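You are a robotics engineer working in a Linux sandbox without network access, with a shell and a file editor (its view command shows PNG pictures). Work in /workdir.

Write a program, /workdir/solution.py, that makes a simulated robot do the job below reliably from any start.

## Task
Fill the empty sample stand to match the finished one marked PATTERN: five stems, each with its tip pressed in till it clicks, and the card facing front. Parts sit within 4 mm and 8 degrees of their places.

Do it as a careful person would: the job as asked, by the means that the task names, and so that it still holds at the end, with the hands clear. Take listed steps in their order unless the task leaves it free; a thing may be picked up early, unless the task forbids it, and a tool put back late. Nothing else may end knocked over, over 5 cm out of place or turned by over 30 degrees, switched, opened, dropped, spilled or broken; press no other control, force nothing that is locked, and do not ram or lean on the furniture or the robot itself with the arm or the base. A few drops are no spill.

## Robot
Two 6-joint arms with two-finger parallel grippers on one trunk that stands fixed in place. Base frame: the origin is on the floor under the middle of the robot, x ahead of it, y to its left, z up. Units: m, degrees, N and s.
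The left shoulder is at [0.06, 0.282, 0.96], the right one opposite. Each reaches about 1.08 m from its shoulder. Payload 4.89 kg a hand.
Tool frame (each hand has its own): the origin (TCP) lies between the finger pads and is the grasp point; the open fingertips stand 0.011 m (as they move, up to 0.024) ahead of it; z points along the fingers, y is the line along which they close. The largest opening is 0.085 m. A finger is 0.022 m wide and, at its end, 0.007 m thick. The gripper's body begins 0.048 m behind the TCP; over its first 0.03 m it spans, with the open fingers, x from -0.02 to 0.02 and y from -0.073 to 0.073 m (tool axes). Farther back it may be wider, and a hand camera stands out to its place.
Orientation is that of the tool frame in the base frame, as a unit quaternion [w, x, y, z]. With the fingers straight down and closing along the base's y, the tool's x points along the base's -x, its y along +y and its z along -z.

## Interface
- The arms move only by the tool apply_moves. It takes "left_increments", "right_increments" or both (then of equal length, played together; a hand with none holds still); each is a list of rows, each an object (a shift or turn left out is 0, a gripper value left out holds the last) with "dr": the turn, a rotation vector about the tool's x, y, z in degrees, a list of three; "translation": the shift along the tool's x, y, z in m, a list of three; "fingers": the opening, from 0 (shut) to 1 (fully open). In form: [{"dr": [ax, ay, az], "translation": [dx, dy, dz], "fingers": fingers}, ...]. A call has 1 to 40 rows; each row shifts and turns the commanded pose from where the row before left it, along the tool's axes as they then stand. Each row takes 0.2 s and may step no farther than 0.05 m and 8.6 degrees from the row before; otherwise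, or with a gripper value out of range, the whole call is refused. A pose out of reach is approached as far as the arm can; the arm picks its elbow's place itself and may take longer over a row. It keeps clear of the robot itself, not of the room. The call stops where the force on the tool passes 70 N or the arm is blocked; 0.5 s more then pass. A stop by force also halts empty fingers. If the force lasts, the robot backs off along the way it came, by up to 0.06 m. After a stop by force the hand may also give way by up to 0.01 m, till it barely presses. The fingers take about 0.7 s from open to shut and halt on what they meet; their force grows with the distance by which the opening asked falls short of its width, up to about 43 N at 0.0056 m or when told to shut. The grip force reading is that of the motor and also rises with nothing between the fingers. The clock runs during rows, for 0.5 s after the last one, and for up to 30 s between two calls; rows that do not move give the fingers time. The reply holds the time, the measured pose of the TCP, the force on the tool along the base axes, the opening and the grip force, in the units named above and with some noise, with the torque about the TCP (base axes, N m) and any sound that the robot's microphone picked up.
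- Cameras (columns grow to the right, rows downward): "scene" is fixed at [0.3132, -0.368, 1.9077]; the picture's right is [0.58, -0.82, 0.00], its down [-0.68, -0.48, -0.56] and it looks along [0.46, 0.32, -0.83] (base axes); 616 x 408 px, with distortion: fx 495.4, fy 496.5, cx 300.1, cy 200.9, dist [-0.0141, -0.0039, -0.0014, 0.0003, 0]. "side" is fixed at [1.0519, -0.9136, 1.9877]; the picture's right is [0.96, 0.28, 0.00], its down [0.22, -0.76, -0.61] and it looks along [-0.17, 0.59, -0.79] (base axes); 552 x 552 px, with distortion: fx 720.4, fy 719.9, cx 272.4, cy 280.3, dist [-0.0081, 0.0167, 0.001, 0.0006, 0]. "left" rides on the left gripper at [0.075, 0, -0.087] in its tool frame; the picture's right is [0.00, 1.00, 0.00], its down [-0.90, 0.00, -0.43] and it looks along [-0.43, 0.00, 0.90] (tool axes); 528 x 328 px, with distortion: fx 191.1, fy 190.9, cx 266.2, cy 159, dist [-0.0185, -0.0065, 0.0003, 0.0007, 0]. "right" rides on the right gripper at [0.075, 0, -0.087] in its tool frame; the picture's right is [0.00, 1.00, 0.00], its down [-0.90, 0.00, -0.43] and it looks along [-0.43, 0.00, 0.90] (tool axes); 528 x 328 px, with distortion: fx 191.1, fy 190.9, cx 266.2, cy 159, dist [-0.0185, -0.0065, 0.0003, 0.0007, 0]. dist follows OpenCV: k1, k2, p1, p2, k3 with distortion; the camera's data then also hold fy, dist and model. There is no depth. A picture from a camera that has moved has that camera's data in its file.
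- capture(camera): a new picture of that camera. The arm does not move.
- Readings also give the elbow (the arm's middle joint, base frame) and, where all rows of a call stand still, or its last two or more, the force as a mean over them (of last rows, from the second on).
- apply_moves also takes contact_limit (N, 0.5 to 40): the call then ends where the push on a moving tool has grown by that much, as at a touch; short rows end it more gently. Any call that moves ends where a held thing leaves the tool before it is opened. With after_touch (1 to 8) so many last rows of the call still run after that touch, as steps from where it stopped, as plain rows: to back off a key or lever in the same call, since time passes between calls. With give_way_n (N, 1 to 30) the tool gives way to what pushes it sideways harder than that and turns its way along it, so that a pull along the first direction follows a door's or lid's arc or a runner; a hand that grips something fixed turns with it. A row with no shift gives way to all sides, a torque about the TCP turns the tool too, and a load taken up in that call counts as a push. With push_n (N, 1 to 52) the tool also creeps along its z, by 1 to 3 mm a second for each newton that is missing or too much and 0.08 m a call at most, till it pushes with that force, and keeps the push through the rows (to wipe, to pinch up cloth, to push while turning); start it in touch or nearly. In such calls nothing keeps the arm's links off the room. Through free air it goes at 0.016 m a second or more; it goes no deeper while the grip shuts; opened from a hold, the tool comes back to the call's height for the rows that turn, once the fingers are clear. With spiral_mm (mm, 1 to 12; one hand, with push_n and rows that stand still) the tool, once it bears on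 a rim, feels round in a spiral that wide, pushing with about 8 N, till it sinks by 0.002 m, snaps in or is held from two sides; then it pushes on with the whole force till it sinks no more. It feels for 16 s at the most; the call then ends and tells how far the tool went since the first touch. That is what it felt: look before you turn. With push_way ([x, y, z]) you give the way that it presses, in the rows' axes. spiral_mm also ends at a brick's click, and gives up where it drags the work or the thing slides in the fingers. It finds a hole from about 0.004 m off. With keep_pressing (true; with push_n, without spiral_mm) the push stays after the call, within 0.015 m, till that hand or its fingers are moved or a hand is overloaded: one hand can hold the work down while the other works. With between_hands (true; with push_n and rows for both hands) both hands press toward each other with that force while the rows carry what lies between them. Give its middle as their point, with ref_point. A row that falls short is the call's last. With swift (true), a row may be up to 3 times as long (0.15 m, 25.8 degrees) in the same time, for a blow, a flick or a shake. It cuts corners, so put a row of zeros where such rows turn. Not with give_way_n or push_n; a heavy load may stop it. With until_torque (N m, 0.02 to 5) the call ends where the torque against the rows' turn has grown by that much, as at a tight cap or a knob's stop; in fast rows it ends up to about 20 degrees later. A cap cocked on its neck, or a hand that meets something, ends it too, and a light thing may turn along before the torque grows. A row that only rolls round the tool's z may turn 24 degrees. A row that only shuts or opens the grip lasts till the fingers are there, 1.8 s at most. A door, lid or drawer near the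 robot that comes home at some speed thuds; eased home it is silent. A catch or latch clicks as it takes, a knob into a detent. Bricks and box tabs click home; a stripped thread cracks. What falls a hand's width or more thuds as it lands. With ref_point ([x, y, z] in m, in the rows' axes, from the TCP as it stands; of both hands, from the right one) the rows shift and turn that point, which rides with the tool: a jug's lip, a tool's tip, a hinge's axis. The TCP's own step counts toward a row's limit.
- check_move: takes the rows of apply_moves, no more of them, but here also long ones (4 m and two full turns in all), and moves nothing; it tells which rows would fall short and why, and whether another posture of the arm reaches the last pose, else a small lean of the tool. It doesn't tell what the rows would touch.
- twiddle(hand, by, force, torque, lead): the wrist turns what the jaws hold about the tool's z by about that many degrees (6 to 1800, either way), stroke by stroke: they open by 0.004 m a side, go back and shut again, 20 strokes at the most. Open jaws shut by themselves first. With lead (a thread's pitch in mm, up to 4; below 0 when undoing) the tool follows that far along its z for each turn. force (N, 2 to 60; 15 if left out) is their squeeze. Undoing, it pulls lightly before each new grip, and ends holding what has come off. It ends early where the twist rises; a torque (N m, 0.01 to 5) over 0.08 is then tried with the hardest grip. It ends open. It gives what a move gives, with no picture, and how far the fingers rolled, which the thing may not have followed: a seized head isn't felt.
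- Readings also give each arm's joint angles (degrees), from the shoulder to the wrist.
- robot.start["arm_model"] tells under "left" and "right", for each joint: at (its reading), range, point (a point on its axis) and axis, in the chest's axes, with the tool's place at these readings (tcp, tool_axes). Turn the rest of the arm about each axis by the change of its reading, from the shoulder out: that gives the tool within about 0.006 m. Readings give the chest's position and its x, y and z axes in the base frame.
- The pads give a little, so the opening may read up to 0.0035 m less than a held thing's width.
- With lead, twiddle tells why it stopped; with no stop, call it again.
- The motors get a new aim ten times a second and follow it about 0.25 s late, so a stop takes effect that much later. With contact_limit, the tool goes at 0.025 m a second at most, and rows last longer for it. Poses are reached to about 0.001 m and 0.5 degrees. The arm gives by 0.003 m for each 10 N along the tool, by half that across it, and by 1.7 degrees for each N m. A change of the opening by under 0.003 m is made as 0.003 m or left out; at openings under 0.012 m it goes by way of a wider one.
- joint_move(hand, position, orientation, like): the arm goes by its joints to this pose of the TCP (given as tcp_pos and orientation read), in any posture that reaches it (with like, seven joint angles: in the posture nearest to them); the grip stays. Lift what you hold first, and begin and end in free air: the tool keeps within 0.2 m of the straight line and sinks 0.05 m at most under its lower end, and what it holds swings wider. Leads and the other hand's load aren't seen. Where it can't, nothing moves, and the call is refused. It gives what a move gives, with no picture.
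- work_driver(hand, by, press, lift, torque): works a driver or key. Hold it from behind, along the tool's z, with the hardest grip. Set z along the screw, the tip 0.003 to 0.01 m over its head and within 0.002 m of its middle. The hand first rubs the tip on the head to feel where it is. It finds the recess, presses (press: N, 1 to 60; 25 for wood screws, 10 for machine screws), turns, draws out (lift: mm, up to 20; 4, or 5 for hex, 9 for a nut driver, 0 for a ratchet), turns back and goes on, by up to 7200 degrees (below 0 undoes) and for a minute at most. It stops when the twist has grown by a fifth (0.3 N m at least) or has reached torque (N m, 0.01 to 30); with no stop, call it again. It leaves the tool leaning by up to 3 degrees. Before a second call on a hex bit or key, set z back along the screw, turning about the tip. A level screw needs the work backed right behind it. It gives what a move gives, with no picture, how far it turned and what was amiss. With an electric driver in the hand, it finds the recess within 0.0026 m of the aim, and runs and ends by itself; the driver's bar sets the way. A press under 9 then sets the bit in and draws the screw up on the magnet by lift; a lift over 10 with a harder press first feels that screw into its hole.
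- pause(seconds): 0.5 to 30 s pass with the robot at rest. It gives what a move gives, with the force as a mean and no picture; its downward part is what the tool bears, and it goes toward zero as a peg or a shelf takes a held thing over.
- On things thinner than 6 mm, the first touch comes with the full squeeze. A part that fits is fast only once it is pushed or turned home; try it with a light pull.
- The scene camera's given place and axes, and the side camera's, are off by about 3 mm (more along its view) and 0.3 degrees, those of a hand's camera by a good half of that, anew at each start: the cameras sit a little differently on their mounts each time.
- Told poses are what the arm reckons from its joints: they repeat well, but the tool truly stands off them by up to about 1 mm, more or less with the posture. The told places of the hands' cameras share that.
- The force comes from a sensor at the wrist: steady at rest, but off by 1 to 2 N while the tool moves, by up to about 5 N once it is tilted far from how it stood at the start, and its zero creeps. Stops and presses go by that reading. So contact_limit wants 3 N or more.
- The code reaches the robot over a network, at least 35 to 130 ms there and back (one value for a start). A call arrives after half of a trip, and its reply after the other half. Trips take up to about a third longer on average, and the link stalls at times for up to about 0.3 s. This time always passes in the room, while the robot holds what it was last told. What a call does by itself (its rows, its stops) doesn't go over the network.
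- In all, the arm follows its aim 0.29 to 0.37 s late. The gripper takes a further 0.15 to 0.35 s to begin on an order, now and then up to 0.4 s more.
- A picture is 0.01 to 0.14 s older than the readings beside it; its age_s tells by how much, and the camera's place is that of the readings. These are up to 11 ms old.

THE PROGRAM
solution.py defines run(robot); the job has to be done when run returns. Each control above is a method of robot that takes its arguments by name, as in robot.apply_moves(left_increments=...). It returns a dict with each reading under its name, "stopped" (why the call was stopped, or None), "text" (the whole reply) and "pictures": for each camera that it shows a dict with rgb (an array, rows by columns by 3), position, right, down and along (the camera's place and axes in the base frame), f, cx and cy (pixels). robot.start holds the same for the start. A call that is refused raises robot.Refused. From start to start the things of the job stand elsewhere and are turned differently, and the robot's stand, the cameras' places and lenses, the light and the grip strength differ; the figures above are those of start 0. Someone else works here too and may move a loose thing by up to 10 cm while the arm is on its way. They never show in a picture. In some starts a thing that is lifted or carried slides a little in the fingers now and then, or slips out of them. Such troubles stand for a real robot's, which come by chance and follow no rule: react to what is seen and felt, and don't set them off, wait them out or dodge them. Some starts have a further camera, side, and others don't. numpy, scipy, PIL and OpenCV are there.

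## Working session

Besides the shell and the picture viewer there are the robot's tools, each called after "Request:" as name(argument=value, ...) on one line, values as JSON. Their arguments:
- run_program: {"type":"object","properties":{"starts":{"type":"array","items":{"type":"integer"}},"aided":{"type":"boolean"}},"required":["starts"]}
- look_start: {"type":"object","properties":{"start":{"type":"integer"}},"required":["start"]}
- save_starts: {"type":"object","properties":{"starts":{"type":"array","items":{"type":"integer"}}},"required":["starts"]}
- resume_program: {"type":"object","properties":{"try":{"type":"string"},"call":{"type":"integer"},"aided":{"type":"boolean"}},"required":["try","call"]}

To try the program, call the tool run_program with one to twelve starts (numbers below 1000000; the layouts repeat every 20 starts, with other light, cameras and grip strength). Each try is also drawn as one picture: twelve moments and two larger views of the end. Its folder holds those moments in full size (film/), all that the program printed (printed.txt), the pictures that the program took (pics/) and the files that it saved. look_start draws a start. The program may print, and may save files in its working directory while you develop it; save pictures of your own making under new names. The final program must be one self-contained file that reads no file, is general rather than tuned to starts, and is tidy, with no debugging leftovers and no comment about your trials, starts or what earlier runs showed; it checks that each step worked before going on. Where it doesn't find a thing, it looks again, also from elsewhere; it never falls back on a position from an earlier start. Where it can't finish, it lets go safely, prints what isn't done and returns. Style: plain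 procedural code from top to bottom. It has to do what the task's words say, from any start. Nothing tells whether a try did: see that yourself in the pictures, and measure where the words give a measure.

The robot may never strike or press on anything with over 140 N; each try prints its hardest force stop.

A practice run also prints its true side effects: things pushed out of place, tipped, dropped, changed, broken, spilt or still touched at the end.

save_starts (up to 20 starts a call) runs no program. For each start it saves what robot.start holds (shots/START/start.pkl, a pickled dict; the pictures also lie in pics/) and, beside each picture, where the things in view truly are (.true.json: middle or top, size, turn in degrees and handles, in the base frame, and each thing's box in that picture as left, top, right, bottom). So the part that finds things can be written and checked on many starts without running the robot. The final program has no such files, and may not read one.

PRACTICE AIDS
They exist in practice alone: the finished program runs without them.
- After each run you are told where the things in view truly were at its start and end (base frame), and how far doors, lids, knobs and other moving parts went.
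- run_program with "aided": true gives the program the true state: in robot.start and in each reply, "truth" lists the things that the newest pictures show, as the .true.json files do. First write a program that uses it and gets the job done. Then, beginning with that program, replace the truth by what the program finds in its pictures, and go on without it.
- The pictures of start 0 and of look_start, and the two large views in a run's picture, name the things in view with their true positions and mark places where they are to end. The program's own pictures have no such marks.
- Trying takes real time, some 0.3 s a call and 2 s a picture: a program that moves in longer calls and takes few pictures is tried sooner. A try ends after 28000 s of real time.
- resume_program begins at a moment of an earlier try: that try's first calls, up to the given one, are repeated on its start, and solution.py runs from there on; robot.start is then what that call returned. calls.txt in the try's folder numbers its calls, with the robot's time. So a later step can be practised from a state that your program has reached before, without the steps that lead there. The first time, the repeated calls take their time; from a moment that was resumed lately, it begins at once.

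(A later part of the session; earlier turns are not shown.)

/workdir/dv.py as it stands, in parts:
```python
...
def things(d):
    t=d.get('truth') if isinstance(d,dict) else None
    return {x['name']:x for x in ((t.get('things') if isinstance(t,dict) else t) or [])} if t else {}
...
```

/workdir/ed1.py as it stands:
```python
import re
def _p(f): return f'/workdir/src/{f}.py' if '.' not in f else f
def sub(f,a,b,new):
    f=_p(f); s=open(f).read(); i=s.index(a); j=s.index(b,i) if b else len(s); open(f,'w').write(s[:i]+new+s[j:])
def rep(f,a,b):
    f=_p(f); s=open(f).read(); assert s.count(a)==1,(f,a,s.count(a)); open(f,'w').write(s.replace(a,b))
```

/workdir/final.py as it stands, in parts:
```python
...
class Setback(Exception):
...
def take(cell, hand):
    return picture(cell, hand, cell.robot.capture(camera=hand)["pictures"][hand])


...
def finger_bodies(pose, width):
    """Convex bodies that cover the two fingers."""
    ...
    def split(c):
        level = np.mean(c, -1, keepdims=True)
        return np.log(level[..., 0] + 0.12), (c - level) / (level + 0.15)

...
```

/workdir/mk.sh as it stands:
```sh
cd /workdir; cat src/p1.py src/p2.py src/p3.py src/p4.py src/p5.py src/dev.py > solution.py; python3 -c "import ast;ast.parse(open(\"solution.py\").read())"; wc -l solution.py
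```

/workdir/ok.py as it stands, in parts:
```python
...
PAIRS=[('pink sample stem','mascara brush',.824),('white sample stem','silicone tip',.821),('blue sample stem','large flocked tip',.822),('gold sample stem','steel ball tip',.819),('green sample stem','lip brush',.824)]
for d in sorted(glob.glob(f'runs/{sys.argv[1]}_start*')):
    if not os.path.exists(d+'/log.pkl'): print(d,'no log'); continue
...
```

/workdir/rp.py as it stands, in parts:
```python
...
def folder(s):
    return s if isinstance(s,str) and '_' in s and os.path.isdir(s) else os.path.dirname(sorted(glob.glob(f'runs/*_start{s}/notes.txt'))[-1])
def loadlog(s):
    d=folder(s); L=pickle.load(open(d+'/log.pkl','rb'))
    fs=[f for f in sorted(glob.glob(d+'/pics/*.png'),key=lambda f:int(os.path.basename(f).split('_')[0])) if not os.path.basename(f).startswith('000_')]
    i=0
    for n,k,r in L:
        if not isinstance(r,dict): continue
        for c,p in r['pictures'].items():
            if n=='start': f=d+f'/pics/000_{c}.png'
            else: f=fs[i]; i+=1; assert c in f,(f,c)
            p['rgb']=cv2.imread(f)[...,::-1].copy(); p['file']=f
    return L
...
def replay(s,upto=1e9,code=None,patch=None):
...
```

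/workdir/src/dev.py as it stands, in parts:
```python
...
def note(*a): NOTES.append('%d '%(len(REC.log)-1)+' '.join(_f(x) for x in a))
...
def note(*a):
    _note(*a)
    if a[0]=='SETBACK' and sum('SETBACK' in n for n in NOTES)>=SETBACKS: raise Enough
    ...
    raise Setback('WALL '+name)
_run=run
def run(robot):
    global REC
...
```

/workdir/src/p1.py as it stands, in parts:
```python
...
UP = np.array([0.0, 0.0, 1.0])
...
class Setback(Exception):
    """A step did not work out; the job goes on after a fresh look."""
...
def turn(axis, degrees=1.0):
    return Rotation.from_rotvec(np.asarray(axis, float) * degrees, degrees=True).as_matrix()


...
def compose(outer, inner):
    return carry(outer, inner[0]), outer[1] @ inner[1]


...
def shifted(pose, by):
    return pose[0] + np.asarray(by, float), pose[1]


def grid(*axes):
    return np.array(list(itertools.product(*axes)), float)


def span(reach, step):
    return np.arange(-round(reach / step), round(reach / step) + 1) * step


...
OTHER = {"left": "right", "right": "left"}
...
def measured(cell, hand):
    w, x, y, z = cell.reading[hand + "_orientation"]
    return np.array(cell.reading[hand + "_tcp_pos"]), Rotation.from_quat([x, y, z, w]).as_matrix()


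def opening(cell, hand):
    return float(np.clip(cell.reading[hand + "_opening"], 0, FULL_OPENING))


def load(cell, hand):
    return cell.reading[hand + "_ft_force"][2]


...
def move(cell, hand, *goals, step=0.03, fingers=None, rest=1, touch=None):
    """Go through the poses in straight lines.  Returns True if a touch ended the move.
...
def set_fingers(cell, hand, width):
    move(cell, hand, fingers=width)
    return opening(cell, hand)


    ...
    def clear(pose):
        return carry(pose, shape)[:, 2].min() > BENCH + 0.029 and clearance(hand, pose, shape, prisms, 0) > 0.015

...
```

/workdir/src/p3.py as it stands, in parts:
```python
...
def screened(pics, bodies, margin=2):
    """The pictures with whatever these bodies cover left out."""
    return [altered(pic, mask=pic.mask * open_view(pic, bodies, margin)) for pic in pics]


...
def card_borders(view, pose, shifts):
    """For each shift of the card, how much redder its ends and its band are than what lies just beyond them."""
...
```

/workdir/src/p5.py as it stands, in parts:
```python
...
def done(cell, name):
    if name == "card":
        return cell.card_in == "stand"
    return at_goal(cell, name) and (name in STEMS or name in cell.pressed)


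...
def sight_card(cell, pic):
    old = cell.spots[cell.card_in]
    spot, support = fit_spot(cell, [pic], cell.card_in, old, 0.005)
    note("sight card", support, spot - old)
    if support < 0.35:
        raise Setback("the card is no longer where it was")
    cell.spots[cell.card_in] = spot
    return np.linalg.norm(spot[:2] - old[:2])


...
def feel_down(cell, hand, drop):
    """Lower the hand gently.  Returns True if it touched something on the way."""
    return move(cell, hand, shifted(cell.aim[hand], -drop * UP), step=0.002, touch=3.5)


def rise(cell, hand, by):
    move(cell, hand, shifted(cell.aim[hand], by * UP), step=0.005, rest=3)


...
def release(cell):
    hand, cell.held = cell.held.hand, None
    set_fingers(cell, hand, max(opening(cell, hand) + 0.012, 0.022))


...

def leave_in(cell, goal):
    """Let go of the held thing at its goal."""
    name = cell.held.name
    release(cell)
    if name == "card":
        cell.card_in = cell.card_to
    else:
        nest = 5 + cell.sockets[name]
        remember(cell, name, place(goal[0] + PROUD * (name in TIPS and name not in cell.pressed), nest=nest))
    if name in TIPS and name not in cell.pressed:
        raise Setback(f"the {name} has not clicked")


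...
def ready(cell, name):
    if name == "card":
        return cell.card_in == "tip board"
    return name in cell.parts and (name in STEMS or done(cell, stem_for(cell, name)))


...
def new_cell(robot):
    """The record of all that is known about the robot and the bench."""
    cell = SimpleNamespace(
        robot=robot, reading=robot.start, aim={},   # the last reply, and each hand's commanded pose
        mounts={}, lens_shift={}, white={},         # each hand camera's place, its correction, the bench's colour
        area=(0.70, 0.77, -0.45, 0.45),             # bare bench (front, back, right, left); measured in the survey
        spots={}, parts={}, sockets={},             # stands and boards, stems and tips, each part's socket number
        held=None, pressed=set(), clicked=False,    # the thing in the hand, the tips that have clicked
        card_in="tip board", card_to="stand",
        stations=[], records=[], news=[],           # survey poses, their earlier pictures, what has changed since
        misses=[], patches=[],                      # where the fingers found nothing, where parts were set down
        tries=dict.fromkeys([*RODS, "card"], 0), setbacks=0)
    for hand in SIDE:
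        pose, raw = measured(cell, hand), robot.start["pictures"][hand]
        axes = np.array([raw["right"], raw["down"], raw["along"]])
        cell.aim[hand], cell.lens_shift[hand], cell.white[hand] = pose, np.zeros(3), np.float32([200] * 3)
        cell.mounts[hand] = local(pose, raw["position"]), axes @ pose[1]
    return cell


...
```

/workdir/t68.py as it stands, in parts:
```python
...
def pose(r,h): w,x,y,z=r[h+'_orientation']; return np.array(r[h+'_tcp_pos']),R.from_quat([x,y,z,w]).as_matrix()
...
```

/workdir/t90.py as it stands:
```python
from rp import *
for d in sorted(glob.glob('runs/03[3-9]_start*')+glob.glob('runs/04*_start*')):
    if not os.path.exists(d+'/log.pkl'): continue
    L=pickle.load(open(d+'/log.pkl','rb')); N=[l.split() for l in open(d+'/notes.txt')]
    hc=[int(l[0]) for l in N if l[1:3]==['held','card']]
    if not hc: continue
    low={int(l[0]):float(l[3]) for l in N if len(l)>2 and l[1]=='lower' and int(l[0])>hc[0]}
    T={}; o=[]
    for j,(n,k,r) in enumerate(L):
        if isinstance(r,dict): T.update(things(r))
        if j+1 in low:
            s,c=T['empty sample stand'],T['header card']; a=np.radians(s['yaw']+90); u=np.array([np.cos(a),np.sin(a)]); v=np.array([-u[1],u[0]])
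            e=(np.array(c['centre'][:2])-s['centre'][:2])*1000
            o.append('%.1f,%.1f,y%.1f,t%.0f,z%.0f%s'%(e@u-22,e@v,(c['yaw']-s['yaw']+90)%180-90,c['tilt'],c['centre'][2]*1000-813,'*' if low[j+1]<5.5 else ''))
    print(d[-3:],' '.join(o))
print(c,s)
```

```bash
cd /workdir; cat >> src/p3.py <<'E'


def card_slant(view, pose):
    """The angle by which the left end of a card in a slot stands higher than its right end."""
    shifts, trials = grid(span(0.003, 0.0015), span(0.0045, 0.0015), span(0.002, 0.002)) @ pose[1].T, []
    for slant, lean in grid(span(3.6, 0.9), span(5, 5)):
        axes = turn([1, 0, 0], slant) @ turn([0, 1, 0], lean)
        trials.append((card_borders(view, compose(pose, (0.095 * abs(axes[2, 1]) * UP, axes)), shifts).max(), slant))
    note("slants", [max(score for score, other in trials if other == slant) for slant in span(3.6, 0.9)])
    return max(trials)[1]
E
cat > e201.py <<'E'
from ed1 import *
rep('p5','''        return cell.card_in == "stand"
''','''        return cell.card_in == "stand" and cell.card_level
''')
rep('p5','''        return cell.card_in == "tip board"
''','''        return cell.card_in is not None
''')
rep('p5','''card_in="tip board", card_to="stand",
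''','''card_in="tip board", card_to="stand", card_level=True,
''')
rep('p5','''def leave_in(cell, goal):
    """Let go of the held thing at its goal."""
    name = cell.held.name
    release(cell)
    if name == "card":
        cell.card_in = cell.card_to
''','''def level_card(cell, hand, goal):
    """Look whether the card has dropped in at both ends; if one rests on the slot's end, slide it off."""
    for _ in range(5):
        fingers = finger_bodies(measured(cell, hand), opening(cell, hand))
        slant = card_slant(*screened([take(cell, OTHER[hand])], fingers), goal)
        note("slant", slant)
        if abs(slant) < 2:
            cell.card_level = True
            return
        set_fingers(cell, hand, 0)
        move(cell, hand, shifted(cell.aim[hand], -0.002 * np.sign(slant) * goal[1][:, 1]), rest=2)
        set_fingers(cell, hand, 0.022)
    raise Setback("the card sits askew in its slot")


def leave_in(cell, goal):
    """Let go of the held thing at its goal."""
    name, hand = cell.held.name, cell.held.hand
    release(cell)
    if name == "card":
        cell.card_in, cell.card_level = cell.card_to, False
        level_card(cell, hand, goal)
''')
rep('dev','''_run=run
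''','''SKEW=0; SKEWED=[]; _leave=leave_in
def leave_in(cell,goal):
    if not SKEW or cell.held.name!='card': return _leave(cell,goal)
    hand=cell.held.hand; rng=REC.rng
    if len(SKEWED)%3:
        by=rng.choice([-1,1])*rng.uniform(.002,.006); note('INJECT skew',by*1000)
        rise(cell,hand,0.014); move(cell,hand,shifted(cell.aim[hand],by*goal[1][:,1])); feel_down(cell,hand,0.012)
    SKEWED.append(1); _leave(cell,goal)
    if len(SKEWED)<SKEW: cell.card_level=False; cell.tries['card']=len(SKEWED)%2
_run=run
''')
rep('dev','SKEW=0;','SKEW=7;')
E
python3 e201.py; sh mk.sh; python3 fin.py
```

```text
2250 solution.py
2132 lines
```

Request:
run_program(starts=[1001,1009,286,287], aided=true)

```text
start 1001: the program ran to its end; ended at 1362 s after 696 calls; force stops 0; side effects: none; picture: runs/044_start1001/film.png
truly, at the start (base frame, m): empty sample stand middle [0.9, -0.026, 0.765], turned -91.0 degrees; header card middle [0.907, -0.28, 0.808], turned -91.0 degrees; pink sample stem middle [0.76, 0.177, 0.784], turned -83.0 degrees; white sample stem middle [0.742, 0.315, 0.784], turned -83.0 degrees; blue sample stem middle [0.765, 0.131, 0.784], turned -83.0 degrees; gold sample stem middle [0.748, 0.269, 0.784], turned -83.0 degrees; green sample stem middle [0.754, 0.223, 0.784], turned -83.0 degrees; silicone tip middle [0.835, -0.456, 0.756], turned -117.0 degrees; large flocked tip middle [0.832, -0.321, 0.774], turned -91.0 degrees; steel ball tip middle [0.832, -0.279, 0.771], turned -91.0 degrees; lip brush middle [0.813, -0.127, 0.754], turned -156.0 degrees; tip board middle [0.867, -0.28, 0.765], turned -91.0 degrees; stem board middle [0.754, 0.223, 0.756], turned -83.0 degrees; finished wand middle [1.047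, -0.297, 0.763], turned 96.0 degrees; finished wand middle [1.047, -0.264, 0.763], turned 92.0 degrees; finished wand middle [1.047, -0.231, 0.763], turned 88.0 degrees
truly, at the end (base frame, m): empty sample stand middle [0.902, -0.026, 0.765], turned -93.0 degrees; header card middle [0.924, -0.028, 0.813], turned -93.0 degrees; pink sample stem middle [0.893, 0.058, 0.785], turned -140.0 degrees; white sample stem middle [0.89, 0.016, 0.785], turned -99.0 degrees; blue sample stem middle [0.888, -0.026, 0.785], turned -97.0 degrees; gold sample stem middle [0.886, -0.068, 0.785], turned -103.0 degrees; green sample stem middle [0.883, -0.109, 0.785], turned -99.0 degrees; mascara brush middle [0.893, 0.058, 0.824], turned -159.0 degrees; silicone tip middle [0.89, 0.016, 0.821], turned -163.0 degrees; large flocked tip middle [0.888, -0.026, 0.822], turned -49.0 degrees; steel ball tip middle [0.886, -0.068, 0.819], turned -49.0 degrees; lip brush middle [0.883, -0.109, 0.824], turned -119.0 degrees; tip tray middle [0.795, 0.619, 0.757], turned 0.0 degrees
truly, parts that move: staking pin slides from 0 (shut) to 6 (open) mm: -0 at the start, -0 to -0 on the way, -0 at the end; right press trigger slides from 0 (shut) to 3 (open) mm: -0 at the start, -0 to -0 on the way, -0 at the end
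The stand matches the pattern.

start 1009: the program ran to its end; ended at 1691 s after 926 calls; force stops 0; side effects: none; picture: runs/044_start1009/film.png
truly, at the start (base frame, m): empty sample stand middle [0.763, -0.012, 0.765], turned -83.0 degrees; header card middle [0.806, -0.28, 0.808], turned -90.0 degrees; pink sample stem middle [0.666, 0.195, 0.784], turned -79.0 degrees; white sample stem middle [0.639, 0.331, 0.784], turned -79.0 degrees; blue sample stem middle [0.675, 0.149, 0.784], turned -79.0 degrees; gold sample stem middle [0.648, 0.285, 0.784], turned -79.0 degrees; green sample stem middle [0.657, 0.24, 0.784], turned -79.0 degrees; mascara brush middle [0.655, 0.011, 0.754], turned 132.0 degrees; silicone tip middle [0.694, -0.44, 0.756], turned 35.0 degrees; large flocked tip middle [0.668, -0.385, 0.755], turned -144.0 degrees; steel ball tip middle [0.731, -0.28, 0.771], turned -90.0 degrees; lip brush middle [0.653, -0.317, 0.754], turned -146.0 degrees; stem board middle [0.657, 0.24, 0.756], turned -79.0 degrees; pattern stand middle [0.787, 0.283, 0.803], turned -95.0 degrees; tip board middle [0.766, -0.28, 0.765], turned -90.0 degrees
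truly, at the end (base frame, m): empty sample stand middle [0.764, -0.012, 0.765], turned -83.0 degrees; header card middle [0.787, -0.01, 0.813], turned -83.0 degrees; pink sample stem middle [0.74, 0.07, 0.785], turned -109.0 degrees; white sample stem middle [0.745, 0.028, 0.785], turned -87.0 degrees; blue sample stem middle [0.751, -0.014, 0.785], turned -86.0 degrees; gold sample stem middle [0.756, -0.055, 0.785], turned -85.0 degrees; green sample stem middle [0.762, -0.097, 0.785], turned -85.0 degrees; mascara brush middle [0.74, 0.07, 0.824], turned -151.0 degrees; silicone tip middle [0.745, 0.028, 0.821], turned -152.0 degrees; large flocked tip middle [0.751, -0.014, 0.822], turned -148.0 degrees; steel ball tip middle [0.756, -0.055, 0.819], turned -38.0 degrees; lip brush middle [0.762, -0.097, 0.824], turned -60.0 degrees; flocked tip middle [0.654, 0.607, 0.757], turned -71.0 degrees; flocked tip middle [0.644, 0.628, 0.757], turned -6.0 degrees; tip tray middle [0.695, 0.619, 0.757], turned 0.0 degrees; flocked tip middle [0.696, 0.638, 0.757], turned 109.0 degrees
truly, parts that move: right press trigger slides from 0 (shut) to 3 (open) mm: -0 at the start, -0 to -0 on the way, -0 at the end; staking pin slides from 0 (shut) to 6 (open) mm: -0 at the start, -0 to -0 on the way, -0 at the end; right press air lever turns from 90 (shut) to 0 (open) degrees: 0 at the start, 0 to 0 on the way, 0 at the end; kitchen scale tare button slides from 0 (shut) to 2 (open) mm: -0 at the start, -0 to -0 on the way, -0 at the end
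Setback: the mascara brush is no longer where it was
Setback: the card would not go in
The stand matches the pattern.

start 286: the program ran to its end; ended at 1068 s after 579 calls; force stops 0; side effects: none; picture: runs/044_start286/film.png
truly, at the start (base frame, m): empty sample stand middle [0.862, 0.038, 0.765], turned -97.0 degrees; header card middle [0.906, -0.23, 0.808], turned -90.0 degrees; pink sample stem middle [0.781, 0.249, 0.784], turned -90.0 degrees; white sample stem middle [0.781, 0.387, 0.784], turned -90.0 degrees; blue sample stem middle [0.781, 0.202, 0.784], turned -90.0 degrees; gold sample stem middle [0.781, 0.341, 0.784], turned -90.0 degrees; green sample stem middle [0.781, 0.295, 0.784], turned -90.0 degrees; mascara brush middle [0.749, -0.29, 0.754], turned -149.0 degrees; silicone tip middle [0.831, -0.314, 0.773], turned -90.0 degrees; large flocked tip middle [0.831, -0.272, 0.774], turned -90.0 degrees; steel ball tip middle [0.831, -0.23, 0.771], turned -90.0 degrees; lip brush middle [0.749, -0.139, 0.754], turned 114.0 degrees; stem board middle [0.781, 0.295, 0.756], turned -90.0 degrees; pattern stand middle [0.895, 0.337, 0.803], turned -99.0 degrees
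truly, at the end (base frame, m): empty sample stand middle [0.863, 0.038, 0.765], turned -97.0 degrees; header card middle [0.885, 0.034, 0.813], turned -97.0 degrees; pink sample stem middle [0.86, 0.124, 0.785], turned -142.0 degrees; white sample stem middle [0.855, 0.081, 0.785], turned -112.0 degrees; blue sample stem middle [0.85, 0.041, 0.785], turned -113.0 degrees; gold sample stem middle [0.844, -0.001, 0.785], turned -109.0 degrees; green sample stem middle [0.839, -0.043, 0.785], turned -113.0 degrees; mascara brush middle [0.86, 0.124, 0.824], turned -120.0 degrees; silicone tip middle [0.855, 0.081, 0.821], turned -52.0 degrees; large flocked tip middle [0.85, 0.041, 0.822], turned -53.0 degrees; steel ball tip middle [0.844, -0.001, 0.819], turned -53.0 degrees; lip brush middle [0.839, -0.043, 0.824], turned -120.0 degrees
truly, parts that move: right press trigger slides from 0 (shut) to 3 (open) mm: -0 at the start, -0 to -0 on the way, -0 at the end; staking pin slides from 0 (shut) to 6 (open) mm: -0 at the start, -0 to -0 on the way, -0 at the end
The stand matches the pattern.

start 287: the program ran to its end; ended at 1355 s after 730 calls; force stops 0; side effects: none; picture: runs/044_start287/film.png
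truly, at the start (base frame, m): empty sample stand middle [0.662, 0.104, 0.765], turned -90.0 degrees; header card middle [0.706, -0.18, 0.808], turned -90.0 degrees; pink sample stem middle [0.565, 0.296, 0.784], turned -90.0 degrees; white sample stem middle [0.565, 0.435, 0.784], turned -90.0 degrees; blue sample stem middle [0.565, 0.25, 0.784], turned -90.0 degrees; gold sample stem middle [0.565, 0.389, 0.784], turned -90.0 degrees; green sample stem middle [0.565, 0.342, 0.784], turned -90.0 degrees; mascara brush middle [0.607, -0.06, 0.754], turned 154.0 degrees; silicone tip middle [0.706, -0.372, 0.756], turned -125.0 degrees; large flocked tip middle [0.631, -0.222, 0.774], turned -90.0 degrees; steel ball tip middle [0.631, -0.18, 0.771], turned -90.0 degrees; lip brush middle [0.571, -0.291, 0.754], turned -88.0 degrees; tip board middle [0.666, -0.18, 0.765], turned -90.0 degrees; pattern stand middle [0.688, 0.367, 0.803], turned -81.0 degrees; stem board middle [0.565, 0.342, 0.756], turned -90.0 degrees; finished wand middle [0.847, -0.131, 0.763], turned 88.0 degrees
truly, at the end (base frame, m): empty sample stand middle [0.668, 0.103, 0.765], turned -91.0 degrees; header card middle [0.69, 0.102, 0.813], turned -91.0 degrees; pink sample stem middle [0.656, 0.187, 0.785], turned -136.0 degrees; white sample stem middle [0.655, 0.145, 0.785], turned -106.0 degrees; blue sample stem middle [0.654, 0.103, 0.785], turned -106.0 degrees; gold sample stem middle [0.654, 0.061, 0.785], turned -28.0 degrees; green sample stem middle [0.653, 0.02, 0.785], turned -106.0 degrees; mascara brush middle [0.656, 0.187, 0.824], turned 65.0 degrees; silicone tip middle [0.655, 0.145, 0.821], turned -122.0 degrees; large flocked tip middle [0.654, 0.103, 0.822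], turned -46.0 degrees; steel ball tip middle [0.654, 0.061, 0.819], turned -5.0 degrees; lip brush middle [0.653, 0.02, 0.824], turned -24.0 degrees; stem board middle [0.565, 0.342, 0.756], turned -90.0 degrees; tip tray middle [0.595, 0.719, 0.757], turned 0.0 degrees; pattern stand middle [0.688, 0.367, 0.803], turned -81.0 degrees; flocked tip middle [0.638, 0.708, 0.757], turned -75.0 degrees
truly, parts that move: right press trigger slides from 0 (shut) to 3 (open) mm: -0 at the start, -0 to -0 on the way, -0 at the end; staking pin slides from 0 (shut) to 6 (open) mm: -0 at the start, -0 to -0 on the way, -0 at the end
Setback: the gold stem slipped out of the fingers
Setback: the lip brush slipped out of the fingers
Setback: the card slipped out of the fingers
The stand matches the pattern.
```

```bash
cd /workdir; cat > t102.py <<'E'
# card events of a run with the truth beside them
from rp import *
for d in sorted(glob.glob(f'runs/{sys.argv[1]}_start*')):
    L=pickle.load(open(d+'/log.pkl','rb')); N=[l.rstrip().split(' ',1) for l in open(d+'/notes.txt') if l[0].isdigit()]
    T={}; E=[]
    for n,k,r in L:
        if isinstance(r,dict): T.update(things(r))
        try:
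            s,c=T['empty sample stand'],T['header card']; a=np.radians(s['yaw']+90); u=np.array([np.cos(a),np.sin(a)]); v=np.array([-u[1],u[0]])
            e=(np.array(c['centre'][:2])-s['centre'][:2])*1000
            E.append('%.1f,%.1f,y%.0f,t%.0f,z%.0f'%(e@u-22,e@v,(c['yaw']-s['yaw']+90)%180-90,c['tilt'],c['centre'][2]*1000-813))
        except KeyError: E.append('?')
    first=[int(i) for i,t in N if t.startswith('sight card')][0]; print(d); line=''
    for i,t in N:
        i=int(i)
        if i<first: continue
        if t.startswith('slants'): print(' ',i,line,'|',E[i],t[7:].replace('0.','.')); line=''
        elif t.startswith('peck'): line+='p'
        elif t.startswith(('INJECT','SETBACK')): line+=' '+t+' '
E
python3 t102.py 044
```

```text
runs/044_start1001
  445 pp | 0.0,1.0,y0,t4,z6 [.228 .262 .274 .283 .270 .341 .408 .476 .505]
  449  | 0.0,-1.0,y0,t4,z6 [.225 .264 .278 .271 .273 .337 .402 .500 .504]
  453  | 4.0,-2.0,y0,t5,z0 [.386 .424 .442 .464 .472 .476 .457 .416 .358]
  487 p INJECT skew -5.5  | -0.7,-4.9,y0,t4,z6 [.414 .427 .416 .389 .330 .349 .317 .285 .271]
  491  | -0.8,-3.9,y0,t4,z6 [.462 .454 .431 .400 .334 .343 .320 .275 .261]
  495  | 0.1,-0.8,y0,t4,z6 [.491 .476 .444 .402 .354 .356 .325 .286 .256]
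  499  | 0.0,0.2,y0,t4,z6 [.515 .494 .460 .416 .368 .369 .326 .291 .255]
  503  | -2.0,0.0,y0,t3,z0 [.377 .414 .493 .567 .583 .554 .496 .399 .278]
  530 p INJECT skew -3.5  | -0.9,-1.9,y0,t0,z0 [.371 .422 .444 .504 .506 .492 .450 .405 .309]
  554 p | 0.0,0.2,y0,t0,z0 [.374 .423 .428 .465 .468 .481 .453 .381 .301]
  582 p INJECT skew 3.7  | -0.3,6.1,y0,t4,z6 [.232 .265 .280 .267 .224 .301 .380 .423 .420]
  586  | -0.2,4.1,y0,t4,z6 [.223 .267 .275 .275 .266 .314 .402 .475 .486]
  590  | -0.0,1.2,y0,t4,z6 [.231 .269 .278 .280 .270 .320 .395 .497 .516]
  594  | 0.0,0.2,y0,t4,z6 [.230 .270 .278 .275 .276 .319 .394 .514 .528]
  598  | -1.9,-1.9,y0,t2,z0 [.357 .397 .437 .499 .511 .503 .446 .370 .267]
  626 p INJECT skew -3.7  | -0.7,-4.9,y0,t4,z6 [.416 .440 .424 .380 .333 .355 .341 .309 .282]
  630  | 0.1,-1.8,y0,t4,z6 [.463 .481 .437 .396 .346 .351 .321 .294 .272]
  634  | 0.1,-0.8,y0,t4,z6 [.497 .500 .454 .414 .365 .373 .336 .291 .265]
  638  | 0.0,0.2,y0,t0,z0 [.402 .423 .492 .544 .566 .544 .495 .420 .330]
  663 p | -0.1,2.2,y0,t4,z6 [.222 .248 .269 .275 .262 .313 .399 .472 .501]
  667  | 0.0,0.2,y0,t4,z6 [.222 .236 .262 .263 .254 .324 .391 .475 .506]
  671  | 0.1,-0.8,y0,t4,z6 [.227 .236 .256 .261 .255 .317 .390 .466 .501]
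  675  | 0.1,-0.8,y0,t0,z0 [.375 .411 .444 .476 .498 .479 .450 .399 .312]
runs/044_start1009
  427 ppp | 0.1,-0.7,y0,t0,z0 [.365 .378 .387 .398 .406 .386 .371 .317 .215]
  484 ppppppp INJECT skew -5.5  | -0.3,-3.7,y0,t4,z6 [.445 .441 .430 .417 .392 .372 .345 .299 .237]
  488  | -0.0,-1.7,y0,t4,z6 [.447 .454 .438 .411 .385 .367 .341 .298 .225]
  492  | -3.8,0.8,y0,t6,z6 [.494 .481 .448 .424 .395 .361 .314 .236 .247]
  496  | -0.7,1.4,y0,t1,z0 [.391 .388 .436 .490 .488 .472 .416 .310 .263]
  568 pppppppppppp INJECT skew -5.0  | -0.3,-3.7,y0,t4,z6 [.441 .439 .422 .407 .387 .361 .336 .299 .247]
  572  | -0.0,-1.7,y0,t4,z6 [.444 .438 .426 .412 .385 .374 .347 .307 .216]
  576  | 0.2,0.3,y0,t4,z6 [.444 .433 .426 .411 .387 .374 .341 .270 .163]
  580  | -0.7,1.4,y0,t0,z0 [.405 .399 .433 .478 .489 .467 .415 .292 .231]
  652 pppppppppppp | 0.1,-0.7,y1,t1,z0 [.357 .378 .380 .392 .395 .391 .371 .316 .226]
  757 pppppppppppp SETBACK the card would not go in p INJECT skew -5.1  | -0.4,-4.7,y0,t4,z6 [.431 .451 .426 .411 .388 .362 .328 .285 .230]
  761  | -0.3,-3.7,y0,t4,z6 [.459 .456 .430 .405 .382 .365 .333 .294 .244]
  765  | 0.1,-0.7,y0,t4,z6 [.468 .461 .442 .420 .396 .379 .351 .298 .206]
  769  | 0.3,1.3,y0,t4,z6 [.456 .456 .438 .417 .390 .368 .332 .236 .174]
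  773  | 0.2,0.3,y0,t0,z0 [.374 .381 .453 .495 .508 .490 .412 .292 .249]
  833 ppppppp INJECT skew 5.0  | -0.3,4.4,y0,t4,z6 [.243 .273 .278 .283 .290 .331 .374 .423 .347]
  837  | -0.5,2.4,y0,t4,z6 [.234 .259 .280 .283 .289 .328 .406 .450 .460]
  841  | 0.2,0.3,y0,t4,z6 [.228 .259 .281 .280 .290 .325 .398 .448 .472]
  845  | -0.9,-0.6,y0,t4,z6 [.239 .274 .296 .289 .285 .338 .424 .480 .482]
  849  | -3.0,-1.3,y0,t3,z0 [.373 .384 .441 .493 .515 .497 .411 .322 .251]
  906 pppppppp | 1.1,-0.8,y0,t0,z0 [.346 .378 .381 .392 .398 .384 .345 .314 .203]
runs/044_start286
  345 p | 0.1,0.7,y0,t0,z0 [.344 .374 .395 .413 .413 .419 .397 .362 .314]
  379 ppp INJECT skew 2.5  | -0.4,4.7,y0,t4,z6 [.269 .285 .330 .350 .358 .372 .362 .366 .382]
  383  | -0.2,2.7,y0,t4,z6 [.231 .266 .293 .322 .355 .393 .452 .505 .468]
  387  | 0.2,-0.3,y0,t4,z6 [.237 .268 .289 .329 .353 .401 .440 .506 .519]
  391  | 0.2,-0.3,y0,t0,z0 [.283 .316 .450 .536 .537 .493 .408 .360 .309]
  424 ppp INJECT skew 2.2  | -0.4,4.7,y0,t4,z6 [.268 .284 .319 .349 .365 .378 .369 .381 .386]
  428  | -0.2,2.7,y0,t4,z6 [.229 .255 .287 .322 .359 .401 .455 .509 .477]
  432  | 0.1,0.7,y0,t4,z6 [.253 .269 .305 .334 .371 .393 .451 .510 .515]
  436  | 0.2,-0.3,y0,t0,z0 [.302 .324 .460 .532 .540 .489 .405 .358 .313]
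  466 ppp | 0.1,0.7,y0,t0,z0 [.287 .341 .404 .467 .467 .450 .400 .383 .344]
  499 ppp INJECT skew 5.3  | -0.5,5.7,y0,t4,z6 [.281 .310 .329 .333 .294 .282 .271 .290 .323]
  535 ppp INJECT skew 3.6  | 0.5,5.8,y0,t4,z6 [.255 .295 .319 .347 .337 .333 .306 .293 .287]
  559 p | 0.3,-1.3,y0,t0,z0 [.284 .329 .390 .439 .460 .429 .388 .369 .345]
runs/044_start287
  472 p | -0.0,0.0,y0,t0,z0 [.351 .381 .452 .505 .522 .506 .447 .355 .302]
  503 p INJECT skew 3.0  | -0.0,2.0,y0,t4,z6 [.250 .266 .315 .326 .337 .357 .364 .366 .359]
  507  | -0.0,1.0,y0,t4,z6 [.249 .286 .332 .342 .344 .369 .375 .383 .375]
  511  | -0.0,-1.0,y0,t0,z0 [.301 .379 .403 .433 .442 .429 .381 .351 .333]
  538 p INJECT skew -3.3  | 0.0,-2.6,y0,t4,z6 [.427 .399 .348 .269 .239 .247 .248 .242 .228]
  542  | 0.0,-0.6,y0,t4,z6 [.429 .406 .353 .274 .247 .246 .249 .236 .220]
  546  | -0.0,1.4,y0,t4,z6 [.431 .403 .345 .273 .237 .241 .245 .234 .208]
  550  | -0.0,1.4,y0,t0,z0 [.314 .377 .411 .441 .446 .425 .385 .338 .312]
  602  SETBACK the card slipped out of the fingers p | 0.0,-0.6,y0,t0,z0 [.304 .373 .384 .399 .400 .385 .361 .339 .313]
  629 p INJECT skew -4.6  | 0.1,-4.6,y1,t4,z6 [.373 .375 .320 .247 .225 .242 .256 .257 .231]
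  633  | 0.0,-2.6,y1,t4,z6 [.418 .387 .332 .269 .233 .242 .237 .228 .205]
  637  | 0.0,-1.6,y1,t4,z6 [.424 .389 .331 .279 .239 .252 .251 .232 .208]
  641  | -0.0,1.4,y1,t4,z6 [.431 .392 .323 .277 .250 .256 .256 .244 .221]
  645  | -0.0,1.4,y0,t0,z0 [.328 .378 .417 .440 .448 .420 .373 .332 .319]
  675 p INJECT skew -2.5  | 0.0,-2.6,y0,t4,z6 [.434 .400 .351 .274 .239 .247 .255 .250 .230]
  679  | 0.0,-0.6,y0,t4,z6 [.438 .412 .353 .277 .239 .248 .261 .244 .223]
  683  | -0.0,1.4,y0,t0,z0 [.322 .369 .409 .438 .444 .434 .383 .322 .314]
  710 p | 0.0,-0.6,y0,t0,z0 [.315 .363 .375 .392 .381 .371 .348 .329 .304]
```

```bash
cd /workdir; export OMP_NUM_THREADS=1 OPENBLAS_NUM_THREADS=1; cat > t103.py <<'E'
# collects the pictures given to card_slant, and those of the card's line-up
from rp import *
out=[]; ups=[]
def patch(G):
    f=G['card_slant']
    def g(view,pose):
        L=G['REC'].log; T={}
        for n,k,r in L:
            if isinstance(r,dict): T.update(things(r))
        out.append((st,len(L)-1,view,pose,T['header card'],T['empty sample stand'])); return f(view,pose)
    G['card_slant']=g
for st in sys.argv[2:]:
    replay(glob.glob(f'runs/{sys.argv[1]}_start{st}')[0],patch=patch)
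    pickle.dump(out,open(f'slant_{sys.argv[1]}_{st}.pkl','wb')); out.clear()
E
(python3 t103.py 044 1001 286 > o1.txt 2>&1 &) ; python3 t103.py 044 1009 287; sleep 5; cat o1.txt; ls -la slant_*; grep -n "" runs/044_start1009/notes.txt | awk -F: '$2+0>=395 && $2+0<=570' | cut -d: -f2- | cut -c1-130 | grep -v "lift\|width\|level"
```

```text
395 press 6.2 -1.2 True
400 sight card 0.817 [-0.000 -0.001 -0.004]
403 pick card right False 0.500
411 goal card 0.691 0.959 [0.075 -0.048 -1.1] [-0.209 0.035 0.039] [0.584 1.5 -1.6]
411 held card 2.5 0.692 [0.008 2.8 -1.6] [-0.214 -0.042 -0.048]
414 held card 2.2 0.688 [-1.1 1.0 0.356] [-0.699 0.605 0.023]
417 held card 2.1 0.861 [-1.4 0.874 0.430] [-0.775 0.879 -0.019]
418 peck [0.000 0.000]
419 lower True 14.7
421 peck [0.000 -1.2]
422 lower True 14.3
424 peck [0.000 1.2]
425 lower True 2.4
427 slants [0.365 0.378 0.387 0.398 0.406 0.386 0.371 0.317 0.215]
427 slant 0.000
430 sight card 0.890 [0.000 0.000 0.041]
433 pick card right False 0.000
441 goal card 0.668 0.937 [0.020 -0.289 -1.8] [0.034 -0.014 0.030] [2.0 -1.2 -2.4]
441 held card 2.4 0.714 [0.018 1.5 -1.0] [-0.386 -0.056 -0.049]
444 held card 2.1 0.696 [-1.0 1.8 0.456] [-0.706 0.569 0.019]
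447 held card 2.1 0.844 [-1.5 1.8 0.698] [-0.892 0.875 -0.016]
448 peck [0.000 0.000]
449 lower True 14.8
451 peck [0.000 -1.2]
452 lower True 13.9
454 peck [0.000 1.2]
455 lower True 13.5
457 peck [-1.6 0.000]
458 lower True 13.8
460 peck [1.6 0.000]
461 lower True 13.6
463 peck [-1.6 -2.0]
464 lower True 12.5
468 goal card 0.709 0.978 [0.075 -0.117 -0.860] [-0.227 0.033 -0.015] [0.739 0.979 -1.8]
468 held card 2.1 0.714 [0.057 -0.066 -1.0] [-2.0 -0.065 -0.039]
471 held card 1.9 0.758 [-1.4 -1.2 -1.6] [-0.153 0.771 0.007]
474 held card 1.9 0.788 [-1.6 -1.8 -0.088] [-1.5 0.931 -0.010]
477 held card 1.9 0.839 [-1.7 -1.7 -0.134] [-1.7 1.1 -0.032]
478 peck [-1.2 2.0]
479 lower True 0.504
479 INJECT skew -5.5
484 slants [0.445 0.441 0.430 0.417 0.392 0.372 0.345 0.299 0.237]
484 slant -3.6
488 slants [0.447 0.454 0.438 0.411 0.385 0.367 0.341 0.298 0.225]
488 slant -2.7
492 slants [0.494 0.481 0.448 0.424 0.395 0.361 0.314 0.236 0.247]
492 slant -3.6
496 slants [0.391 0.388 0.436 0.490 0.488 0.472 0.416 0.310 0.263]
496 slant -0.900
499 sight card 0.906 [0.000 -0.000 -0.310]
502 pick card right False 0.200
510 goal card 0.699 0.940 [-0.041 -0.259 -1.6] [0.001 -0.033 0.022] [2.0 -1.1 -2.4]
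510 held card 2.5 0.724 [0.026 3.8 -0.887] [-0.310 -0.048 -0.060]
513 held card 2.1 0.735 [-1.3 4.1 0.523] [-0.924 0.703 0.019]
516 held card 2.1 0.827 [-1.5 4.1 0.619] [-0.947 0.894 -0.004]
517 peck [0.000 0.000]
518 lower True 15.2
520 peck [0.000 -1.2]
521 lower True 15.4
523 peck [0.000 1.2]
524 lower True 14.6
526 peck [-1.6 0.000]
527 lower True 13.9
529 peck [1.6 0.000]
530 lower True 14.3
532 peck [-1.6 -2.0]
533 lower True 14.5
537 goal card 0.691 0.949 [0.050 -0.175 -1.3] [0.021 -0.012 0.028] [1.8 -1.2 -2.7]
537 held card 2.3 0.699 [0.008 2.0 -1.1] [-1.0 -0.059 -0.002]
540 held card 2.0 0.688 [-0.824 2.4 0.637] [-1.0 0.382 0.083]
543 held card 2.0 0.870 [-1.4 2.4 0.994] [-1.3 0.821 0.038]
546 held card 2.0 0.911 [-1.6 2.3 1.1] [-1.4 0.932 0.021]
547 peck [-1.2 2.0]
548 lower True 14.5
550 peck [1.2 2.0]
551 lower True 14.0
553 peck [1.2 -2.0]
554 lower True 14.5
556 peck [0.000 -0.800]
557 lower True 14.1
559 peck [-0.400 -3.2]
560 lower True 13.6
562 peck [0.000 3.2]
563 lower True 2.4
563 INJECT skew -5.0
568 slants [0.441 0.439 0.422 0.407 0.387 0.361 0.336 0.299 0.247]
568 slant -3.6bash: 13391 Killed                     python3 t103.py 044 1009 287
ls: cannot access 'slant_*': No such file or directory
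```

```bash
cd /workdir; export OMP_NUM_THREADS=1 OPENBLAS_NUM_THREADS=1; pkill -f t103.py; cat o1.txt; ls slant_* 2>/dev/null; sed -i 's/        for n,k,r in L:\n//' t103.py; python3 t90.py | cut -c1-150 | awk 'NF>3 || NF==3' ; free -m
```

```text
slant_044_1001.pkl
192 1.2,-0.2,y-1.0,t1,z0 1.3,-1.2,y0.0,t1,z0 -0.8,-0.4,y0.0,t0,z0 1.1,0.8,y0.0,t1,z0 1.3,-1.2,y0.0,t1,z0 0.1,0.7,y-1.0,t0,z0 0.2,-0.3,y0.0,t0,z0 1.3,-
196 1.1,-0.5,y0.0,t2,z0 1.1,-0.5,y0.0,t2,z0 -0.2,-1.2,y0.0,t1,z0 0.5,0.7,y0.0,t1,z0 1.1,-0.5,y0.0,t1,z0 -0.5,1.1,y0.0,t1,z0 0.1,-0.2,y-1.0,t1,z1 2.0,-
197 -0.2,1.1,y0.0,t0,z0 0.6,-0.1,y0.0,t0,z0 -0.4,0.1,y0.0,t1,z0 0.0,2.1,y0.0,t1,z0 -0.6,-0.8,y1.0,t1,z0 -0.4,0.1,y0.0,t1,z0 0.6,-0.1,y0.0,t0,z0 1.5,-0
210 0.1,1.8,y0.0,t0,z15 1.0,-0.2,y0.0,t1,z15*
212 2.3,-0.6,y1.0,t1,z15 4.2,0.6,y0.0,t1,z15 0.3,-0.9,y0.0,t1,z14 2.0,1.4,y0.0,t1,z15 1.5,-1.8,y0.0,t0,z14 1.1,1.2,y0.0,t1,z14 1.2,0.2,y0.0,t0,z15*
217 -0.2,1.1,y0.0,t0,z17 0.6,-0.1,y0.0,t0,z16*
224 -0.1,2.5,y-1.0,t1,z15 1.1,-0.4,y0.0,t0,z15*
238 0.8,-0.1,y0.0,t1,z16 3.0,-0.5,y1.0,t1,z16 -0.9,-1.6,y0.0,t1,z16*
239 2.1,0.5,y-1.0,t1,z16 3.2,-0.4,y0.0,t1,z16 0.1,0.3,y-1.0,t1,z16*
242 -1.0,-0.8,y0.0,t1,z21* -4.1,-1.6,y0.0,t1,z21 5.1,-0.4,y0.0,t1,z22 1.0,-1.0,y0.0,t1,z21* -3.2,-2.7,y0.0,t1,z21 -3.8,1.4,y0.0,t1,z22 -1.0,-0.8,y0.0,
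243 -0.1,-3.4,y-1.0,t0,z16 1.9,-3.4,y0.0,t1,z15 -1.1,-3.4,y0.0,t1,z15 -0.0,-2.4,y0.0,t1,z15 -0.1,-4.4,y0.0,t0,z15 -2.0,-1.3,y0.0,t1,z15 -0.0,-0.4,y0.0
244 -0.9,-1.9,y0.0,t0,z16 1.1,-1.8,y0.0,t0,z15 -2.9,-2.0,y0.0,t0,z16*
250 2.0,-1.3,y0.0,t1,z14 1.9,-2.3,y1.0,t1,z14 -1.1,-2.1,y0.0,t1,z14 1.0,-0.2,y1.0,t1,z15 0.9,-3.2,y0.0,t1,z14 -1.0,-0.1,y1.0,t0,z15*
252 1.3,-0.8,y0.0,t1,z16 2.2,0.4,y0.0,t0,z16 -0.6,-1.0,y0.0,t0,z16*
256 1.1,0.3,y-1.0,t0,z15 2.7,-1.3,y0.0,t1,z15 -0.2,-0.4,y0.0,t1,z15*
257 -2.8,-1.0,y0.0,t0,z18 -1.8,-1.2,y1.0,t0,z17*
258 0.8,-0.5,y0.0,t0,z15 3.7,0.2,y0.0,t1,z16 -0.4,0.2,y0.0,t0,z15*
259 0.3,-1.7,y0.0,t1,z16 2.3,-1.5,y0.0,t0,z16 -1.7,-1.9,y0.0,t0,z15 1.0,1.4,y0.0,t1,z17 -0.5,-3.8,y0.0,t0,z16 -1.9,0.1,y0.0,t1,z16*
260 1.8,-2.9,y0.0,t1,z14 3.7,-4.2,y0.0,t1,z14 -0.3,-3.7,y0.0,t1,z14 1.9,-1.9,y0.0,t1,z14 1.6,-4.9,y0.0,t0,z14 -0.0,-1.7,y0.0,t1,z14 1.8,-2.9,y0.0,t1,z
267 1.0,2.0,y0.0,t0,z16 3.0,1.0,y0.0,t0,z16 0.0,0.0,y0.0,t0,z16*
268 -58.6,-232.3,y-5.0,t23,z29 -57.8,-234.4,y-6.0,t22,z28 -57.6,-232.4,y-6.0,t21,z26 -58.8,-234.3,y-5.0,t21,z26 -57.7,-233.4,y-6.0,t20,z24 -59.1,-236.
269 -0.9,-0.6,y-1.0,t0,z21* -0.9,-0.2,y0.0,t1,z21* 1.5,3.6,y0.0,t1,z21 -3.3,-4.0,y1.0,t0,z22 -3.6,3.1,y1.0,t1,z22 0.7,-4.4,y1.0,t1,z21 -1.0,-1.2,y0.0,
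271 -0.4,3.9,y0.0,t1,z15 -2.6,3.4,y-1.0,t0,z15 -1.1,5.1,y0.0,t0,z15 -2.6,3.4,y0.0,t0,z15 1.5,3.4,y0.0,t0,z15 -3.1,1.5,y0.0,t0,z15 -1.9,6.3,y-1.0,t0,z1
272 1.5,-1.3,y0.0,t1,z14 0.8,-3.5,y0.0,t1,z14 1.2,0.6,y0.0,t1,z15 -0.5,-1.7,y0.0,t1,z15 2.5,-1.2,y0.0,t1,z14 -1.2,-3.8,y0.0,t1,z15 -0.8,0.3,y0.0,t1,z1
276 -0.2,2.0,y0.0,t0,z16 0.1,-0.2,y0.0,t0,z15*
277 1.2,3.3,y0.0,t0,z15 0.8,1.3,y0.0,t1,z16*
280 -0.6,0.7,y0.0,t1,z16 -0.9,-1.3,y0.0,t0,z16 -1.6,0.8,y0.0,t1,z16 -2.8,-0.0,y0.0,t0,z16 0.4,0.5,y0.0,t1,z16*
283 -0.0,-1.4,y-1.0,t0,z15 -0.0,-2.4,y0.0,t1,z15 -0.0,-0.4,y0.0,t1,z15*
285 -0.1,-2.5,y0.0,t0,z14 -0.3,-4.5,y0.0,t1,z15 0.9,-1.6,y0.0,t1,z15 -1.3,-4.5,y0.0,t2,z14 0.8,-3.6,y0.0,t2,z14 -1.4,-6.5,y0.0,t3,z15 -1.1,-1.5,y0.0,t
001 0.0,1.0,y0.0,t0,z16 -1.0,1.0,y0.0,t1,z17* -1.0,0.1,y0.0,t1,z16* -1.0,1.1,y0.0,t0,z16* -1.0,0.1,y0.0,t1,z16* -0.0,1.2,y0.0,t0,z16* 0.0,0.2,y0.0,t1,
009 0.8,-2.8,y0.0,t1,z14 -0.2,-2.7,y0.0,t1,z14 -0.0,-1.7,y1.0,t1,z14* 0.7,-3.8,y1.0,t1,z14 -0.7,-6.7,y0.0,t1,z14 -0.3,-3.7,y1.0,t1,z14 -2.4,-4.4,y1.0,
286 -0.9,0.6,y0.0,t1,z16* 1.3,-1.2,y0.0,t1,z16 0.4,-2.3,y0.0,t0,z15 0.1,0.7,y0.0,t1,z15* -0.7,-1.4,y0.0,t0,z15 0.3,-1.3,y-1.0,t1,z15 0.1,0.7,y0.0,t1,z
287 1.0,0.0,y0.0,t1,z16* -0.0,0.0,y0.0,t1,z16* 1.0,0.4,y0.0,t0,z16* 1.0,0.4,y0.0,t1,z16* 0.0,-0.6,y1.0,t0,z16* 1.0,-0.6,y0.0,t0,z15* 1.0,0.4,y0.0,t1,z
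{'name': 'header card', 'centre': [0.691, 0.103, 0.829], 'size': [0.19, 0.002, 0.088], 'yaw': -91.0, 'tilt': 1, 'foot_top_z': [0.784, 0.874]} {'name':
               total        used        free      shared  buff/cache   available
Mem:            3984         401        3292          13         520        3583
Swap:              0           0           0
```

```bash
cd /workdir; export OMP_NUM_THREADS=1 OPENBLAS_NUM_THREADS=1; ls -la slant_*; for s in 286 1009 287; do timeout 190 python3 t103.py 044 $s; done; ls -la slant_*
```

```text
-rw-r--r-- 1 agent agent 75712023 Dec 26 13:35 slant_044_1001.pkl
The stand matches the pattern.
Setback: the mascara brush is no longer where it was
Setback: the card would not go in
The stand matches the pattern.
Setback: the gold stem slipped out of the fingers
Setback: the lip brush slipped out of the fingers
Setback: the card slipped out of the fingers
The stand matches the pattern.
-rw-r--r-- 1 agent agent 75712023 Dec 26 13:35 slant_044_1001.pkl
-rw-r--r-- 1 agent agent 69128502 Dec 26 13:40 slant_044_1009.pkl
-rw-r--r-- 1 agent agent 42794362 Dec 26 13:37 slant_044_286.pkl
-rw-r--r-- 1 agent agent 59253202 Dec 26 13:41 slant_044_287.pkl
```

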